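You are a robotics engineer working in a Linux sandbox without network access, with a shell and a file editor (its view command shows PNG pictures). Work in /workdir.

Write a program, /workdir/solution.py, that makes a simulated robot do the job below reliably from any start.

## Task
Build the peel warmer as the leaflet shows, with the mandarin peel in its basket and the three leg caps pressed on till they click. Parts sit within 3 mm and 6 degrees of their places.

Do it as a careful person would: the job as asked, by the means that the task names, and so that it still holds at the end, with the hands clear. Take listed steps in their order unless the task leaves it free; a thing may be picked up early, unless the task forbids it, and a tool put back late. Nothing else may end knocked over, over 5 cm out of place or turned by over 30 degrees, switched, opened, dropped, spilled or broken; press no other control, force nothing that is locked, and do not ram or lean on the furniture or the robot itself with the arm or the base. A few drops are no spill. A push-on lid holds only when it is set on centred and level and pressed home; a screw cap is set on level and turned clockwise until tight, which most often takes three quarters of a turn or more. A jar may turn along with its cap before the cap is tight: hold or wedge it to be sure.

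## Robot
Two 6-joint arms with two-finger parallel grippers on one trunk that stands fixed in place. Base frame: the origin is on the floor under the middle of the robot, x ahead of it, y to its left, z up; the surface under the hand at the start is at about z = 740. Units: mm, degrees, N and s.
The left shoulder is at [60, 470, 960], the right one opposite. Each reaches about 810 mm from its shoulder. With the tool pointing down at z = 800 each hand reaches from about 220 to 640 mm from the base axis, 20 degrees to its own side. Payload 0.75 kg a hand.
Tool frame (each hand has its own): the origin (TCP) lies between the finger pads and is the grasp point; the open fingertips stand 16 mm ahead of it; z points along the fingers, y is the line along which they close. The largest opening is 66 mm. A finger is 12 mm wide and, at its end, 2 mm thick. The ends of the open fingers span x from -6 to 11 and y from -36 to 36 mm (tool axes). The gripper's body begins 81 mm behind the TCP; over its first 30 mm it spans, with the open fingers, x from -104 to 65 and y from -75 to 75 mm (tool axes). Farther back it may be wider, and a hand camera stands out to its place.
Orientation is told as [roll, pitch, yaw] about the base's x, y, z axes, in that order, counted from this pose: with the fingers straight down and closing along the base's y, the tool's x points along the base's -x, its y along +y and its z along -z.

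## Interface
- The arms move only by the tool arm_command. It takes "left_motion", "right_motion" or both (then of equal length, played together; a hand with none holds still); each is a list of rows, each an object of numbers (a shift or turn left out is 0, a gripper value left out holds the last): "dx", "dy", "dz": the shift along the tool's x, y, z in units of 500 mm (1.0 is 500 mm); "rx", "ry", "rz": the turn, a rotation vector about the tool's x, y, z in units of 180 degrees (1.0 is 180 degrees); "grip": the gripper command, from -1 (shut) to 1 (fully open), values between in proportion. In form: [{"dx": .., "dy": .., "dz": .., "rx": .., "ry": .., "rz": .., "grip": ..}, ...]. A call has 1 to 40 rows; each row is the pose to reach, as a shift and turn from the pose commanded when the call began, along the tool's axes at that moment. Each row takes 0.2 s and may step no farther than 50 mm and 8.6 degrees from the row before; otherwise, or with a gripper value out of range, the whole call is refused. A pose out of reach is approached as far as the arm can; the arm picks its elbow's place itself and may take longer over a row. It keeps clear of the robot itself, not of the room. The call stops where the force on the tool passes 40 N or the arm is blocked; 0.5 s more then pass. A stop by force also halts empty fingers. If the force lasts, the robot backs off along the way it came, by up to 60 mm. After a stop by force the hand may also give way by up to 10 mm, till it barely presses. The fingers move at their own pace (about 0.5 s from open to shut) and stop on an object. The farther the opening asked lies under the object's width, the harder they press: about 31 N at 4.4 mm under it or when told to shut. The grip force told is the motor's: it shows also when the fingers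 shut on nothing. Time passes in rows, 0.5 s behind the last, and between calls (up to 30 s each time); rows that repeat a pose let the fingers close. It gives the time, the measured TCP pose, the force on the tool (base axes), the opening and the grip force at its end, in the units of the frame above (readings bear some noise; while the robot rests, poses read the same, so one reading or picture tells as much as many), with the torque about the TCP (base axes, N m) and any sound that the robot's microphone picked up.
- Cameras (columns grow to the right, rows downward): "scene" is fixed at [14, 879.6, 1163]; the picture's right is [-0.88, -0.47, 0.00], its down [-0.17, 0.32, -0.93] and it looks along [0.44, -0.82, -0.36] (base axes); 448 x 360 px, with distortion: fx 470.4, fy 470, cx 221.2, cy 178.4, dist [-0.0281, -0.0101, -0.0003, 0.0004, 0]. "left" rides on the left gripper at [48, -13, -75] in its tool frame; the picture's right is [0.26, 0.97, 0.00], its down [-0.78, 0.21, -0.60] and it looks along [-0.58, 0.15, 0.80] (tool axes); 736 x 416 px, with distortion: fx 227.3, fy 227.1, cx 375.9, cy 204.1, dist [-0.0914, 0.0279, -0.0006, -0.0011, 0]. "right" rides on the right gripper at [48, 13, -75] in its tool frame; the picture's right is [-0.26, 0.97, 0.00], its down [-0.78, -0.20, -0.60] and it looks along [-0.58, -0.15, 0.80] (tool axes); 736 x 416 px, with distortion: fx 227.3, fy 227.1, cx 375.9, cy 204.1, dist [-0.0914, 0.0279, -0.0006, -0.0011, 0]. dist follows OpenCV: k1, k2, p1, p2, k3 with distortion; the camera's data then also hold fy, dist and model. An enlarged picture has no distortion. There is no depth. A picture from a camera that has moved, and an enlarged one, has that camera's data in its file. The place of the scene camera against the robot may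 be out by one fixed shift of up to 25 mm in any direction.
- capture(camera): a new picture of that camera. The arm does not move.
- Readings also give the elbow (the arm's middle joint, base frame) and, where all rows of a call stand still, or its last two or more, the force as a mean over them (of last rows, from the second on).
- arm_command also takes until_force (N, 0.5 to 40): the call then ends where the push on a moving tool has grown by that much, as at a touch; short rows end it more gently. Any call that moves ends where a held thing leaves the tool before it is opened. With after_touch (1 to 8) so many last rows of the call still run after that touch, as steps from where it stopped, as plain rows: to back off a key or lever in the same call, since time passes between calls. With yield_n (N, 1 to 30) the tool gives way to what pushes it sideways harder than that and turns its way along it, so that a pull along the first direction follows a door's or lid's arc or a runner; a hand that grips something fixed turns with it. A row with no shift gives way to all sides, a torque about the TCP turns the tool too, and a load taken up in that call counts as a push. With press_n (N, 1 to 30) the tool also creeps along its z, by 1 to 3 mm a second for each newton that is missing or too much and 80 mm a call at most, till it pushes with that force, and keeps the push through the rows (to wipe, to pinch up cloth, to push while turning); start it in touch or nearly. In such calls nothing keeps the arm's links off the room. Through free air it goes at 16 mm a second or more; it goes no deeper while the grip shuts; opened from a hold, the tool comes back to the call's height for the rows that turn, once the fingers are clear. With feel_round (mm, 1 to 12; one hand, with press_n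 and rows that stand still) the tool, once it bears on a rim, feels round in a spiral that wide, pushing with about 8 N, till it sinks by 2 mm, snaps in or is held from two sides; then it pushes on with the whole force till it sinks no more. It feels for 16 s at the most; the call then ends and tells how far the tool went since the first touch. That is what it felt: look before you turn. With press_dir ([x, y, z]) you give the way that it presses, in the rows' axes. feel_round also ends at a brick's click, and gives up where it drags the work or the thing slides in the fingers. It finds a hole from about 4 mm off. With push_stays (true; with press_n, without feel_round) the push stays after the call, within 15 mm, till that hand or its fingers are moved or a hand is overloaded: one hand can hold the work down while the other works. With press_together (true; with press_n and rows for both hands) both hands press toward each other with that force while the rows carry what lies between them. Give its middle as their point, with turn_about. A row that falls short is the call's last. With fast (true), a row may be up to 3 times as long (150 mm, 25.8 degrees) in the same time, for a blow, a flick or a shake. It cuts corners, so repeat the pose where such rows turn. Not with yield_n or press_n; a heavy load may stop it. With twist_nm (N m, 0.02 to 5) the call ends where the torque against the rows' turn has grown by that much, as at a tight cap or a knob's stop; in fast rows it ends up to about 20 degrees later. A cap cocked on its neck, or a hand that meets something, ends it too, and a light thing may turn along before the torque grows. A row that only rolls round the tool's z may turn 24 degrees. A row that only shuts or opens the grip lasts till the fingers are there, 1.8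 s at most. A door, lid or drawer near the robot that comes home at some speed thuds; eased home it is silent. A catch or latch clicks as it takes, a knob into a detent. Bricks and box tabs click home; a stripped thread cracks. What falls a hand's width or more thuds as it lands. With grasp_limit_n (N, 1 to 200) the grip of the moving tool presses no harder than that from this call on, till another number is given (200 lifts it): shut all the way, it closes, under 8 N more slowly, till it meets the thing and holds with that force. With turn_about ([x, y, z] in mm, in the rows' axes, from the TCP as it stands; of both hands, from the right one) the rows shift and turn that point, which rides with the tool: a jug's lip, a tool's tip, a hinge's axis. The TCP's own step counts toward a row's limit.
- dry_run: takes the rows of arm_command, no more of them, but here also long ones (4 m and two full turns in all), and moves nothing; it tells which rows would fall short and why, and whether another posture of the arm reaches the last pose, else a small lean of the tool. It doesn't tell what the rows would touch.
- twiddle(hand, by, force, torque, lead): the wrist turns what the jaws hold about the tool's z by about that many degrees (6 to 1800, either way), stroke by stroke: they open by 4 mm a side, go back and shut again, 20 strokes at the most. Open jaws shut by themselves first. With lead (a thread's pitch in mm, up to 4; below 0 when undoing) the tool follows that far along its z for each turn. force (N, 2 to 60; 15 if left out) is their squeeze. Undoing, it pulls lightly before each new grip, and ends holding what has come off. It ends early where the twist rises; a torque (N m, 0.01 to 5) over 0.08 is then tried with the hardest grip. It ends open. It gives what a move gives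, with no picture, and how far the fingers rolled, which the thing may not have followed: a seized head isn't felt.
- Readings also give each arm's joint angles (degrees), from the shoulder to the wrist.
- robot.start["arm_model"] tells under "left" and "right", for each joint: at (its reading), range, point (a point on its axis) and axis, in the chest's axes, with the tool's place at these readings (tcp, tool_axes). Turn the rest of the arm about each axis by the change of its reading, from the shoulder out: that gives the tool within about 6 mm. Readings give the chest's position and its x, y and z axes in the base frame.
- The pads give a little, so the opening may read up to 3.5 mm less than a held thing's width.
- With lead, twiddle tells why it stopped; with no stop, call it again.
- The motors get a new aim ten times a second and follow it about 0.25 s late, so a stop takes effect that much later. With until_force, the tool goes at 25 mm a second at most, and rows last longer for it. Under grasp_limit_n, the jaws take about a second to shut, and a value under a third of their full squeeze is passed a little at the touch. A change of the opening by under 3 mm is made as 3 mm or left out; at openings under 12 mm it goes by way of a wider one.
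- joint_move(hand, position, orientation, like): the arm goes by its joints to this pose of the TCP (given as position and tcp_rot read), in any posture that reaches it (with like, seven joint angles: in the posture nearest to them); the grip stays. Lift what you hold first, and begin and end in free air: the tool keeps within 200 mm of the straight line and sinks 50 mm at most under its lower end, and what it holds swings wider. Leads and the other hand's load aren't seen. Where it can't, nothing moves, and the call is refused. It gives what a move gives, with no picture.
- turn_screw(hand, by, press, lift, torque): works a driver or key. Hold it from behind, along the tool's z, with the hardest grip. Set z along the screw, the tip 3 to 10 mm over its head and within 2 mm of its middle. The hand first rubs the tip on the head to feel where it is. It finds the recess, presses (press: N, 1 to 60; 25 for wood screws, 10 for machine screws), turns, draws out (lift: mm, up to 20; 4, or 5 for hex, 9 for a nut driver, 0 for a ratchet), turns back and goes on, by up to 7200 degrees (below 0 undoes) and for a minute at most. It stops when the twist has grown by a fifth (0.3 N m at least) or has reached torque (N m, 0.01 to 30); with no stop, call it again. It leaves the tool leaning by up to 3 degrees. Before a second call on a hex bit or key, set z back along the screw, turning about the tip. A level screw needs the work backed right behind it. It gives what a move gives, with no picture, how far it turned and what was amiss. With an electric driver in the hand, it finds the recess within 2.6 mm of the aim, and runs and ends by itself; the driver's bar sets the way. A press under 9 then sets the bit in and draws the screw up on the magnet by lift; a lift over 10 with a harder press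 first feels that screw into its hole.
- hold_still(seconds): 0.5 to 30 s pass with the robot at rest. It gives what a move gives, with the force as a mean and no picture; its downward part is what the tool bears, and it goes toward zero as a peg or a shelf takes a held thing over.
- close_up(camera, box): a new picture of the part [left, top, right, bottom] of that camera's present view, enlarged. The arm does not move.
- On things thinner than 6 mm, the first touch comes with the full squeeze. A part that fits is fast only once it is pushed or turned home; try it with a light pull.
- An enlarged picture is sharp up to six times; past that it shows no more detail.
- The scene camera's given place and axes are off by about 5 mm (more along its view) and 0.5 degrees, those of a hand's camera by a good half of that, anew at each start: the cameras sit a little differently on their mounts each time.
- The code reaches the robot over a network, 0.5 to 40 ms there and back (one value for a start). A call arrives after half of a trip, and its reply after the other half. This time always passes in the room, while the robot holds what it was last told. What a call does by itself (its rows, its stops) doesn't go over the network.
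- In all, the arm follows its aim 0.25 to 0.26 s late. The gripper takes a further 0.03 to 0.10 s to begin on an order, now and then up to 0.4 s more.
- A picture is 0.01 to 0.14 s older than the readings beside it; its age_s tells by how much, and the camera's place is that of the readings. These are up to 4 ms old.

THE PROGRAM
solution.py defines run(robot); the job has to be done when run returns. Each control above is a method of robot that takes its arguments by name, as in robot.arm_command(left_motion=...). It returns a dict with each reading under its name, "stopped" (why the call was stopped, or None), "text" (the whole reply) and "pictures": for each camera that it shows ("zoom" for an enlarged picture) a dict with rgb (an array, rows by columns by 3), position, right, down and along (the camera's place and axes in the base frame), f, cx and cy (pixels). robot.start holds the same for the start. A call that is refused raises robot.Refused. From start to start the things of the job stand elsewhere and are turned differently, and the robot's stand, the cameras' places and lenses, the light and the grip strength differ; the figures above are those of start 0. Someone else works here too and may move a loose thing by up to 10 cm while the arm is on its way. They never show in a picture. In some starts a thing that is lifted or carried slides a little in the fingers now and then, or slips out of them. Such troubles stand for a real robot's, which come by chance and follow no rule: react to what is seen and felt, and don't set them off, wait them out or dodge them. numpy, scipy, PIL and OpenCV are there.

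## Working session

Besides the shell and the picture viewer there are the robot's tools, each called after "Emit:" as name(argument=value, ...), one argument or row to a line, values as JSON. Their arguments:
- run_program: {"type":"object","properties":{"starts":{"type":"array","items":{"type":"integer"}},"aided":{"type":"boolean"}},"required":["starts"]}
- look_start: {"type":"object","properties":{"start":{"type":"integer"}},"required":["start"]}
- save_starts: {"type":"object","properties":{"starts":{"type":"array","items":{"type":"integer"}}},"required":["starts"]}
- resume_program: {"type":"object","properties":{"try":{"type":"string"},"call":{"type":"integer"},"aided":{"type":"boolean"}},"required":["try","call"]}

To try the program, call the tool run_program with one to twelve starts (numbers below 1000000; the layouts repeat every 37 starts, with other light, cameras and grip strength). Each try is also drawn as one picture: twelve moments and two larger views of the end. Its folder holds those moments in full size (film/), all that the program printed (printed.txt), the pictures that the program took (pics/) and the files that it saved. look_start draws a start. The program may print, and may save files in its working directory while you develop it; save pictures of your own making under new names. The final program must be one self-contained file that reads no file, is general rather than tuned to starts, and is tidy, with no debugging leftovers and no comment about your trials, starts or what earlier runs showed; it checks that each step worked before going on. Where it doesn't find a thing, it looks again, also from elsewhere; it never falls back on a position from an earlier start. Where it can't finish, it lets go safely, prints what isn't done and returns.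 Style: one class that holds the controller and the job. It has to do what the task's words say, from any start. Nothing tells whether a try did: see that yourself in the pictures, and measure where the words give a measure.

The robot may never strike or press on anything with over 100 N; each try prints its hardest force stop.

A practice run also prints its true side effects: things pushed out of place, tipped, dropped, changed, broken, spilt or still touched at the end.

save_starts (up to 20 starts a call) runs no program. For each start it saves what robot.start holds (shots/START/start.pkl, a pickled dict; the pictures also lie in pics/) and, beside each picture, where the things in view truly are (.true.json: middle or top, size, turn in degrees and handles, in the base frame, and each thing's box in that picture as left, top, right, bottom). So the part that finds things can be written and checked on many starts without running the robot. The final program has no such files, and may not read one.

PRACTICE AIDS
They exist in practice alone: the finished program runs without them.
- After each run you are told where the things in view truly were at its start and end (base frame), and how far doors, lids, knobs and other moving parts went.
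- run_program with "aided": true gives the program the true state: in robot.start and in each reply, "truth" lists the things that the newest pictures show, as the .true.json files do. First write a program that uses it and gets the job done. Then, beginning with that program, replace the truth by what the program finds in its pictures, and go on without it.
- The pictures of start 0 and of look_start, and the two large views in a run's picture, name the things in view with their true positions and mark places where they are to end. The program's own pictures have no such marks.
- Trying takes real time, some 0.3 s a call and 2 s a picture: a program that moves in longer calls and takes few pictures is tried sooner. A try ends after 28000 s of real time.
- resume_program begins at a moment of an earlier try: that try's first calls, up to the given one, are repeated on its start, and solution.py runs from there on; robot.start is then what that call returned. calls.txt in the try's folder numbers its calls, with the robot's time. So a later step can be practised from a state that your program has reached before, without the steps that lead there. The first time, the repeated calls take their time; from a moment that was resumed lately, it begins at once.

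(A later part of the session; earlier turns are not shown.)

```bash
cd /workdir && cat src/a_geom.py src/c_shapes.py src/d_grip.py src/e_ctl.py src/d_kin.py
```

```text
from itertools import product
from types import SimpleNamespace as Record

import cv2
import numpy as np
from scipy.ndimage import distance_transform_edt
from scipy.optimize import least_squares
from scipy.spatial import ConvexHull
from scipy.spatial.transform import Rotation

EX, EY, EZ = np.eye(3)


def unit(v):
    v = np.asarray(v, float)
    return v / np.maximum(np.linalg.norm(v, axis=-1, keepdims=True), 1e-9)


def turn(vector):
    """Rotation matrix of a rotation vector (radians)."""
    return cv2.Rodrigues(np.asarray(vector, float))[0]


def turn_vector(matrix):
    return Rotation.from_matrix(matrix).as_rotvec()


def swing(a, b):
    """The shortest rotation that takes direction a to direction b."""
    axis = np.cross(unit(a), unit(b))
    if np.linalg.norm(axis) < 1e-9:
        axis = 1e-9 * np.cross(a, [0.3, 0.5, 0.8])
    return turn(axis / np.linalg.norm(axis) * np.radians(angle(a, b)))


def angle(a, b):
    return np.degrees(np.arccos(np.clip(unit(a) @ unit(b), -1, 1)))


def pose(position=(0, 0, 0), rotation=np.eye(3)):
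    result = np.eye(4)
    result[:3, :3], result[:3, 3] = rotation, position
    return result


def inverse(frame):
    return pose(-frame[:3, :3].T @ frame[:3, 3], frame[:3, :3].T)


def apply(frame, points):
    return np.asarray(points, float) @ frame[:3, :3].T + frame[:3, 3]


def shifted(frame, shift):
    return pose(frame[:3, 3] + shift, frame[:3, :3])


def nudged(frame, twist):
    """A frame shifted by twist[:3] and turned about its origin by twist[3:]."""
    return pose(frame[:3, 3] + twist[:3], turn(twist[3:]) @ frame[:3, :3])


def twist_to(start, goal):
    return np.r_[goal[:3, 3] - start[:3, 3], turn_vector(goal[:3, :3] @ start[:3, :3].T)]


def about_z(degrees):
    return turn(EZ * np.radians(degrees))


def angle_of(frame):
    return np.degrees(np.linalg.norm(turn_vector(frame[:3, :3])))


def heading(frame):
    return np.degrees(np.arctan2(frame[1, 0], frame[0, 0]))


def nearest_third(frame, other):
    """Of the three like-looking turns of a frame about its axis, the one nearest to another frame."""
    return frame @ pose(rotation=about_z(120 * np.round(heading(inverse(frame) @ other) / 120)))




AXIS = [(0, 0)]
SOCKETS = [(62 * np.cos(a), 62 * np.sin(a)) for a in np.radians([0, 120, 240])]
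SHAPES = {
    "base": shape((AXIS, [(0, 0), (79.8, 0), (79.8, 10, .3), (78.2, 12, .3), (0, 12)]),
                  (SOCKETS, [(5.1, 12), (11.9, 12, .3), (10.4, 30, .7), (6, 30, .5), (5.1, 28.6, .7)]),
                  (AXIS, [(0, 12), (3.6, 12, .5), (3.6, 15.6), (2.5, 17.5), (0, 17.5)]),
                  (AXIS, [(29.9, 12), (33.8, 12), (33.8, 15.2), (32.8, 16.2), (30.9, 16.2), (29.9, 15.2)])),
    "holder": shape((AXIS, [(4.5, 1.3), (5.6, 0, .5), (23.5, 0), (24, .6), (24, 12, .4), (21, 12, .5), (20, 11, .5),
                            (20, 7, .3), (4.5, 7, 1)])),
    "tealight": shape((AXIS, [(0, 0), (18, 0), (19, 1), (19, 15.2), (18.75, 16, 1), (0, 16)])),
    "chimney": shape((AXIS, [(25.9, 0, 1), (29, 0, 1), (29, 52.1, 1), (25.9, 52.1, 1)]), clear=True),
    "leg": shape((AXIS, [(0, 0), (3.8, 0, .5), (4.9, 1.4, .5), (4.9, 18), (7.5, 18, .7), (7.5, 99.8, 1), (4, 99.8, .5),
                         (4, 116.6, .7), (1.9, 119, .7), (0, 119)])),
    "stand": shape((AXIS, [(5.1, 0), (13.5, 0), (11, 18, .5), (5.1, 18, .5)])),
    "ring": shape((AXIS, [(43.1, 0, .3), (54.15, 0), (54.15, 8, .5), (44, 8, .3), (43.1, 7.1, .3)]),
                  (SOCKETS, [(4.8, 1.3), (5.9, 0), (10.65, 0), (10.65, 8, .3), (4.8, 8, .8)])),
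    "cap": shape((AXIS, [(4.15, 1, .7), (5.15, 0, .5), (7, 0, .3), (9, 2.9, .3), (9, 11, .5), (7, 15, .5), (3, 18, .5),
                         (0, 18), (0, 13), (4.15, 13)])),
    "pot": shape((AXIS, [(0, 0), (36.8, 0), (41.9, 4.1), (41.9, 38.2), (50, 38.2, .3), (50, 40.8, .7), (41.9, 40.8, .3),
                         (41.9, 56, 1), (39.1, 56, 1), (39.1, 2.7, .4), (0, 2.7)])),
    "basket": shape((AXIS, [(0, 0), (28.9, 0), (30.3, 2.5), (30.3, 23.8), (38.3, 30.8), (38.3, 36.2), (43, 36.2),
                            (43, 49, 1), (40.3, 49, 1), (40.3, 38.8, .3), (35.1, 38.8, .7), (35.1, 31, .7),
                            (28.1, 24, .7), (28.1, 2), (0, 2)])),
    "peel": shape((AXIS, [(12.5, 0), (15.3, 0), (17.4, 5), (18, 10), (17.4, 15), (15.3, 20, 1), (12.5, 20, 1),
                          (15, 10)])),
    "lid": shape((AXIS, [(0, 0), (38.7, 0), (39.6, 1.1), (39.6, 5.7, 1), (26.2, 11.8, .4), (5.8, 14.6), (5.8, 20),
                         (7.9, 20), (10, 22), (10, 30.9, .5), (8, 33, .5), (0, 33)])),
}


def part(name, materials, hold, width, squeeze, mate, seat, entry, entered):
    return Record(name=name, materials=materials, hold=hold, width=width, squeeze=squeeze, mate=mate, seat=seat,
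                  entry=entry, entered=entered, gap=min(7, (66 - width) / 2))


# In the leaflet's order. Where the fingers hold a part (radius, height), its width there and the squeeze it bears;
# the part that it goes onto and the height of its seat; how far above the seat it first meets anything, and how far
# above the seat it is surely on its way in.
PARTS = {
    "base": part("base", ["black"], (0, 25), 22, 200, None, 0, 0, 0),
    "holder": part("tealight holder", ["teal"], (0, 11), 48, 20, "base", 12, 6, 2.5),
    "tealight": part("tealight", ["white"], (0, 13.5), 38, 8, "holder", 19, 5, 2.5),
    "chimney": part("glass chimney", ["grey", "white"], (0, 42), 58, 15, "base", 12, 24, 2.2),
    "leg": part("leg", ["brass"], (0, 82), 15, 200, "base", 12, 18, 9),
    "ring": part("pot ring", ["black"], (48.5, 7.5), 11.3, 200, "base", 112, 19, 8),
    "cap": part("leg cap", ["red"], (0, 8.5), 18, 200, "ring", 120, 11, 7),
    "pot": part("copper pot", ["copper"], (40.5, 49), 2.8, 200, "ring", 81.8, 38, 10),
    "basket": part("steeping basket", ["grey", "white"], (41.6, 47), 2.7, 200, "pot", 101.6, 36, 3),
    "peel": part("mandarin peel", ["orange", "copper"], (0, 13), 34, 4, "basket", 103.6, 47, 7),
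    "lid": part("copper lid", ["copper"], (0, 27), 20, 200, "basket", 140.4, 9, 4),
}


def finger_section(z, x_low, x_high, thickness):
    """Corners of a finger's cross-section, with y counted outward from the pad at the tip. The pads toe in."""
    inner = 0.102 * (16 - z)
    return [(x, y, z) for x in (x_low, x_high) for y in (inner, inner + thickness)]


def block(x, y, z):
    return [(a, b, c) for a in x for b in y for c in z]


def cloud(corners, spacing):
    """Points over the outside of a body between two four-cornered sections."""
    first, second = np.reshape(corners, (2, 2, 2, 3)).astype(float)
    counts = [int(np.ceil(np.linalg.norm(d, axis=-1).max() / spacing)) + 1
              for d in (second - first, np.r_[first[1] - first[0], second[1] - second[0]], second[:, 1] - second[:, 0])]
    u, v, w = (g.reshape(-1, 1) for g in np.meshgrid(*(np.linspace(0, 1, n) for n in counts)))
    box = first[..., None, :] * (1 - u) + second[..., None, :] * u
    side = box[0] * (1 - v) + box[1] * v
    points = (side[0] * (1 - w) + side[1] * w)[(np.c_[u, v, w] % 1 == 0).any(axis=1)]
    return np.c_[points, np.full(len(points), 0.3 * spacing)]


TIP, KNUCKLE = finger_section(16, -5.03, 5.03, 1.63), finger_section(-5, -12.7, 9, 9.2)
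WAIST, BULGE = finger_section(-33, -23, 14.3, 18.8), finger_section(-44, -27, 22, 23.5)
ROOT, SLIDER = finger_section(-56, -28, 22, 25), finger_section(-76, -23, 16, 23)
FINGER = np.r_[cloud(TIP + KNUCKLE, 3) - [0, 0, 0, 0.9], cloud(KNUCKLE + WAIST, 7), cloud(BULGE + SLIDER, 14)]
BODY = np.concatenate([cloud(block(*box), 16) for box in (
    ((-23, 18), (-78, 78), (-76, -105)), ((22, 60), (-22, 22), (-70, -92)), ((-104, -30), (-26, 26), (-90, -130)),
    ((-26, 26), (-26, 26), (-110, -230)))])


def tip_offset(opening):
    return max(0.0, opening / 2 - 0.1)


def both_fingers(points, opening):
    outward = np.array(points, float)
    outward[:, 1] += tip_offset(opening)
    mirrored = outward.copy()
    mirrored[:, 1] *= -1
    return outward, mirrored


def finger_hulls(tool, opening, margin=1.0):
    """The fingers as convex bodies that hide things from the hand's camera."""
    return [ConvexHull(apply(tool, corners)).equations - [0, 0, 0, margin]
            for piece in (TIP + WAIST, WAIST + BULGE + ROOT + SLIDER) for corners in both_fingers(piece, opening)]


def finger_wire(opening, eye):
    """The straight edges of both fingers that the hand's camera sees."""
    apex, fork = (-1.33, 1.8, -1.55), [(5.25, 5.35, -36.3), (-17.8, 6.4, -46.6)]
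    ends = [(TIP[0], TIP[2]), (TIP[0], WAIST[0]), (TIP[2], WAIST[2]), (TIP[3], WAIST[3]), (apex, fork[0]), (apex, fork[1])]
    points, tangents = [], []
    for a, b in np.array(ends, float):
        steps = np.arange(0.5, np.linalg.norm(b - a), 0.8)[:, None]
        for side, sign in zip(both_fingers(a + steps * unit(b - a), opening), (1, -1)):
            points.append(side)
            tangents.append(np.tile(unit(b - a) * [1, sign, 1], (len(side), 1)))
    points, tangents = np.concatenate(points), np.concatenate(tangents)
    seen = ~np.any([hidden_by_hull(hull, points, eye) for hull in finger_hulls(np.eye(4), opening, -0.15)], axis=0)
    return Record(wire=(points[seen], tangents[seen], np.ones(seen.sum())), members=(), radius=25.0, height=20.0)


def distance_to(solid, frame, points):
    """Signed distances from points to a solid."""
    local = apply(inverse(frame), points)
    ox, oy, r0, z0, r1, z1 = solid.faces.T[:6]
    dr, dz = r1 - r0, z1 - z0
    u, w = np.hypot(local[:, :1] - ox, local[:, 1:2] - oy) - r0, local[:, 2:] - z0
    along = np.clip((u * dr + w * dz) / (dr * dr + dz * dz), 0, 1)
    distance = np.hypot(u - along * dr, w - along * dz).min(axis=1)
    beneath = ((u >= 0) != (u >= dr)) & ((u * dz - w * dr) * dr > 0)
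    return np.where((beneath * np.sign(dr)).sum(axis=1) < 0, -distance, distance)


class PeelWarmerJob:
    """The arm controller and the job."""

    def __init__(self, robot):
        self.robot = robot
        self.setbacks = (RuntimeError, ValueError, cv2.error, robot.Refused)
        self.arms = {hand: self.describe_arm(hand) for hand in HANDS}
        self.table = 740.0
        self.ground = np.full(GRID.shape[:2], np.nan)
        self.relief = np.full(GRID.shape[:2], BOARD)
        self.dip = 0.0
        self.span = (-570.0, 570.0)
        self.leaflet = None
        self.sightings = []
        self.parts = [Record(kind=kind, solid=SHAPES[kind], frame=None, grip=None, home=None, last=None, fallen=False,
                             share=0.0, place=(0, 0), origin=None, attempts=0, tried=[], **vars(PARTS[kind]))
                      for kind in PARTS for _ in range(3 if kind in ("leg", "cap") else 1)]
        self.base = self.parts[0]
        self.base.home = np.eye(4)
        self.stands = []
        self.clicked = False
        self.read(robot.start)

    @property
    def things(self):
        """All that is known to be on the table."""
        return [thing for thing in self.parts + self.stands if thing.frame is not None]

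    @property
    def assembly(self):
        """The base with all that is seated on it, as one thing."""
        members = [(thing.solid, thing.home) for thing in self.parts if thing.home is not None]
        return Record(kind="base", solid=compound(members), frame=self.base.frame)

    # ---- Arms

    def describe_arm(self, hand):
        start = self.robot.start
        model = start["arm_model"][hand]
        shoulder, elbow, wrist = (np.array(model["point"][k]) for k in (1, 3, 5))
        links = np.linalg.norm([elbow - shoulder, wrist - elbow, model["tcp"] - wrist], axis=1)
        tool, camera = self.read_pose(start, hand), self.picture_pose(start["pictures"][hand])
        mount = pose(CAMERA_PLACES[hand], tool[:3, :3].T @ camera[:3, :3])
        return Record(hand=hand, shoulder=shoulder + start["chest position"], links=links, mount=mount, eye=mount,
                      bias=(camera - tool @ mount)[:3, 3], trim=np.zeros(16), aim=None, way=np.zeros(6), opening=66.0, held=None, wood=None, parked=False,
                      slipped=False)

    @staticmethod
    def read_pose(reading, hand):
        rotation = Rotation.from_euler("xyz", reading[hand + "_tcp_rot"], degrees=True).as_matrix()
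        return pose(reading[hand + "_position"], rotation @ TOOL_DOWN)

    @staticmethod
    def picture_pose(picture):
        axes = np.array([picture["right"], picture["down"], picture["along"]]).T
        return pose(picture["position"], Rotation.from_matrix(axes).as_matrix())

    def read(self, reading):
        for hand, arm in self.arms.items():
            self.set_joints(arm, solve_joints(arm, shifted(self.read_pose(reading, hand), arm.bias)))
            arm.width = reading[hand + "_gripper_width"]
            arm.force = np.array(reading[hand + "_ft_force"])
        self.clicked |= any(sound in str(reading.get("heard")) for sound in ("snap", "click"))
        return reading

    @staticmethod
    def set_joints(arm, q):
        arm.q = q
        if arm.held:
            arm.held.frame = tool_at(arm, q) @ arm.held.grip

    def take_aim(self, arm):
        """Give the motors a known aim at the arm's present place."""
        aim = forward(arm, arm.q + lag(arm, arm.q).mean(axis=0))
        angles = Rotation.from_matrix(aim[:3, :3] @ TOOL_DOWN).as_euler("xyz", degrees=True)
        self.read(self.robot.joint_move(hand=arm.hand, position=aim[:3, 3].tolist(), orientation=angles.tolist()))
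        arm.aim = solve_joints(arm, aim)

    def send(self, arm, aims, pace=45.0, rest=2, **options):
        """Lead the motors through some joint aims, at most pace (mm) in a row, and let them rest."""
        rows, last, arm.parked = [], arm.aim, False
        for aim in aims:
            count = 1
            while True:
                steps = [last + (aim - last) * k / count for k in range(count + 1)]
                frames = [forward(arm, q) for q in steps]
                moves = np.array([twist_to(a, b) for a, b in zip(frames, frames[1:])])
                excess = max(np.linalg.norm(moves[:, :3], axis=1).max() / pace,
                             np.degrees(np.linalg.norm(moves[:, 3:], axis=1).max()) / 8,
                             np.degrees(np.abs(aim - last).max()) / count / 12)
                if excess <= 1:
                    break
                count = int(np.ceil(count * excess))
            rows += steps[1:]
            last = aim
        rows += [last] * rest
        while rows:
            origin, batch = inverse(forward(arm, arm.aim)), []
            for q in rows[:40]:
                step = origin @ forward(arm, q)
                if batch and angle_of(step) > 150:
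                    break
                values = np.r_[step[:3, 3] / 500, turn_vector(step[:3, :3]) / np.pi, arm.opening / 33 - 1]
                batch.append(dict(zip(("dx", "dy", "dz", "rx", "ry", "rz", "grip"), values.tolist())))
            reply = self.read(self.robot.arm_command(**{arm.hand + "_motion": batch}, **options))
            arm.aim, rows = rows[len(batch) - 1], rows[len(batch):]
            arm.slipped = "left the tool" in (reply["stopped"] or "")
            if reply["stopped"]:
                arm.aim = arm.q
                raise RuntimeError(reply["stopped"])
        if rest and np.abs(arm.aim - arm.q).max() > np.radians(8):
            self.take_aim(arm)
            raise RuntimeError("the arm does not get there")

    def drive(self, arm, path, pace=45.0, rest=2):
        """Bring the readings along a joint path. Each aim leads its joint by the lag that friction causes."""
        aims, last, lead = [], arm.q, np.clip(arm.aim - arm.q, *lag(arm, arm.q))
        for q in path:
            way = np.clip((q - last) / np.radians(0.1), -1, 1)
            backward, onward = lag(arm, q)
            lead = lead + np.abs(way) * (np.where(way > 0, onward, backward) - lead)
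            aims.append(q + lead)
            arm.way, last = np.where(np.abs(way) > 0.5, np.sign(way), arm.way), q
        self.send(arm, aims, pace, rest)

    def steer(self, arm, tool, point=PAD * EZ, slack=1.0, push=0.0):
        """One small, exact step toward a tool pose, with a further push (N) straight down if asked."""
        step = fine_step(arm, tool, point, slack)
        step += push * -jacobian(arm, arm.q, apply(tool, point))[2] / STIFFNESS
        play = 0.8 * np.ptp(lag(arm, arm.q), axis=0) * np.sign(step) * (step * arm.way < 0)
        arm.way = np.where(step != 0, np.sign(step), arm.way)
        self.send(arm, [arm.aim + step + play], pace=6, rest=1)
        return apply(tool_at(arm, arm.q), point) - apply(tool, point)

    def settle(self, arm, tool, point=PAD * EZ, within=(0.4, 1.5)):
        """Steer a point of the tool to its place, within some millimetres sideways and in height."""
        for _ in range(7):
            now = tool_at(arm, arm.q)
            miss = apply(now, point) - apply(tool, point)
            if np.hypot(*miss[:2]) < within[0] and abs(miss[2]) < within[1] and angle_of(inverse(now) @ tool) < 1.5:
                break
            self.steer(arm, tool, point, within[1] / within[0])

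    def relax(self, arm):
        """Stop pushing."""
        self.send(arm, [arm.q + np.clip(arm.aim - arm.q, *lag(arm, arm.q))], rest=1)

    def set_fingers(self, arm, opening, squeeze=200):
        arm.opening = float(min(opening, 66))
        self.send(arm, [], rest=3 if opening else 8 if squeeze < 30 else 5, grasp_limit_n=squeeze)


BOARD = 8.0
PAD = 11.0
CELL = 2.0
GRID = np.stack(np.meshgrid(np.arange(200, 800, CELL), np.arange(-800, 800, CELL), [0], indexing="ij"), -1)[:, :, 0]
FOUND = 0.4
SEARCH_AREA = GRID[20:250:10, 85:-85:10].reshape(-1, 3)
SEARCH_PATTERN = ((0, 0), (0, 0), (1.3, 0.8), (-1.3, 0.8), (0, -1.5), (0, 2.7), (-2.3, -1.4), (2.3, -1.4))
LOOKS = ((0, 0.55), (45, 0.7), (-45, 0.7), (0, 0.3), (0, 0.9), (80, 0.5), (-80, 0.5))
FAINT = ("chimney", "peel")
ROLLERS = ("holder", "tealight", "cap")
HANDS = ("left", "right")
CAMERA_PLACES = {"left": (48.25, -12.8, -74.6), "right": (48.25, 12.8, -74.6)}
PLATFORM_EDGE = (140, 0, -125)
TOOL_DOWN = np.diag([-1.0, 1.0, -1.0])
JOINT_LOW = np.radians([-150, -60, 8, -168, 8, -168])
JOINT_HIGH = np.radians([150, 78, 150, 168, 120, 168])
TRIM_SPREAD = np.r_[[3.0] * 6, 0.1, 0.15, 0.4, 0.4, [3.5] * 3, [0.4] * 3]
STIFFNESS = 1000 * np.degrees([3.0, 4.5, 4.0, 2.0, 2.0, 2.0])
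REVERSAL_ERROR = np.array([[0.4, 1.6, 1.3, 0.25, 0.25, 0.0], [0.4, 0.0, 1.3, 0.25, 0.25, 0.0]])
SIGHTING_SPREAD = np.r_[[0.3] * 3, np.radians([0.12] * 3)]


def about_y(radians):
    return turn(EY * radians)


def leaning(azimuth, lean):
    """Tool axes with the fingers leaning toward an azimuth, the camera behind them."""
    return about_z(azimuth) @ about_y(-np.radians(lean)) @ TOOL_DOWN


def bearing(arm, point):
    return np.degrees(np.arctan2(point[1] - arm.shoulder[1], point[0] - arm.shoulder[0]))


def chain(arm, q):
    """The tool's pose at some joint angles, with each joint's axis and a point on it."""
    waist = turn(EZ * q[0])
    upper, fore = waist @ about_y(q[1]), waist @ about_y(q[1] + q[2])
    rolled = fore @ turn(EZ * q[3])
    hand = rolled @ about_y(q[4]) @ turn(EZ * q[5])
    elbow = arm.shoulder + arm.links[0] * upper[:, 2]
    wrist = elbow + arm.links[1] * fore[:, 2]
    axes = np.array([EZ, waist[:, 1], waist[:, 1], fore[:, 2], rolled[:, 1], hand[:, 2]])
    points = np.array([arm.shoulder, arm.shoulder, elbow, wrist, wrist, wrist])
    return pose(wrist + arm.links[2] * hand[:, 2], hand), axes, points


def forward(arm, q):
    return chain(arm, q)[0]


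def jacobian(arm, q, point):
    """The twist of the hand about a point, for each joint's turn."""
    _, axes, points = chain(arm, q)
    return np.vstack([np.cross(axes, point - points).T, axes.T])


def solve_joints(arm, frame):
    """Joint angles for a tool pose, with the elbow up and the wrist bent down."""
    upper, fore, tool = arm.links
    x, y, z = frame[:3, 3] - tool * frame[:3, 2] - arm.shoulder
    bend = np.arccos(np.clip((x * x + y * y + z * z - upper ** 2 - fore ** 2) / (2 * upper * fore), -1, 1))
    waist = np.arctan2(y, x)
    shoulder = np.arctan2(np.hypot(x, y), z) - np.arctan2(fore * np.sin(bend), upper + fore * np.cos(bend))
    rest = (turn(EZ * waist) @ about_y(shoulder + bend)).T @ frame[:3, :3]
    return np.array([waist, shoulder, bend, np.arctan2(rest[1, 2], rest[0, 2]),
                     np.arccos(np.clip(rest[2, 2], -1, 1)), np.arctan2(rest[2, 1], -rest[2, 0])])


def weight_torques(arm, q):
    """About how hard (N m) the links' weight turns each joint."""
    tool, axes, points = chain(arm, q)
    centres = np.array([(points[1] + points[2]) / 2, (points[2] + points[3]) / 2, tool[:3, 3] - 110 * tool[:3, 2]])
    carried = np.array([[1, 1, 1], [0, 1, 1], [0, 0, 1], [0, 0, 1]])
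    levers = carried @ centres - carried.sum(axis=1)[:, None] * points[1:5]
    return np.r_[0, 0.009 * (axes[1:5, 1] * levers[:, 0] - axes[1:5, 0] * levers[:, 1]), 0]


def joint_errors(arm, q, trim):
    """How far the links stand from the motors' readings: an offset, and a sag under their weight."""
    return np.radians(trim[:6] + np.r_[0, trim[6:10], 0] * weight_torques(arm, q))


def lag(arm, q):
    """How far friction and weight keep the aims from the joints, going backward and going forward."""
    load = weight_torques(arm, q)[1]
    return np.radians([[-0.07, -0.19 - 0.21 * load, -0.95, -0.16, -0.2, -0.17],
                       [0.07, 0.05 - 0.05 * load, -0.05, 0.16, 0.2, 0.17]])


def camera_mount(arm, trim):
    return arm.mount @ pose(trim[10:13], turn(np.radians(trim[13:16])))


def camera_at(arm, q, trim):
    return forward(arm, q + joint_errors(arm, q, trim)) @ camera_mount(arm, trim)


def tool_at(arm, q):
    """Where the fingers truly are at these readings."""
    return camera_at(arm, q, arm.trim) @ inverse(arm.eye)


def joints_for(arm, tool):
    """The readings at which the fingers truly have this pose."""
    links = solve_joints(arm, tool @ arm.eye @ inverse(camera_mount(arm, arm.trim)))
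    return links - joint_errors(arm, links - np.radians(arm.trim[:6]), arm.trim)


def strain(q):
    """How awkward a posture is; infinite past the joints' ends."""
    if (q < JOINT_LOW).any() or (q > JOINT_HIGH).any():
        return np.inf
    _, _, elbow, roll, pitch, spin = np.abs(np.degrees(q))
    return (max(0, 45 - elbow) / 12) ** 2 + (max(0, 30 - pitch) / 8) ** 2 + (max(0, elbow - 125) / 12) ** 2 \
        + (roll / 90) ** 2 + (max(0, spin - 120) / 25) ** 2 + (max(0, pitch - 105) / 8) ** 2


def fine_step(arm, tool, point, slack=1.0):
    """The joints' step toward a tool pose, judged at a point of the tool. A joint that would have to turn back
    through its play stays still if the others can make up for it. Slack is how little the height matters."""
    now = tool_at(arm, arm.q)
    weights = np.array([1, 1, 1 / slack, 55, 55, 55])
    error = weights * np.r_[apply(tool, point) - apply(now, point), twist_to(now, tool)[3:]]
    rows = weights[:, None] * jacobian(arm, arm.q, apply(now, point))
    best = (np.inf, None)
    for free in product((True, False), repeat=5):
        free, step = np.array(free + (True,)), np.zeros(6)
        step[free] = np.linalg.lstsq(rows[:, free], error, rcond=1e-3)[0]
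        cost = ((rows @ step - error) ** 2).sum() + (np.where(step < 0, *REVERSAL_ERROR)[step * arm.way < 0] ** 2).sum()
        best = min(best, (cost, step), key=lambda option: option[0])
    return best[1]


def grasp(kind, lean, side, azimuth, lying=False):
    """The tool's pose in a part's frame: across the part, or on its wall at one side."""
    radius, height = PARTS[kind].hold
    if lying and kind != "leg":
        height = min(height, 0.4 * SHAPES[kind].height)
    return pose(rotation=about_z(azimuth)) @ pose([0, side * radius, height], leaning(0, lean)) @ pose(-PAD * EZ)


def backed(tool, distance):
    return tool @ pose(-distance * EZ)
```

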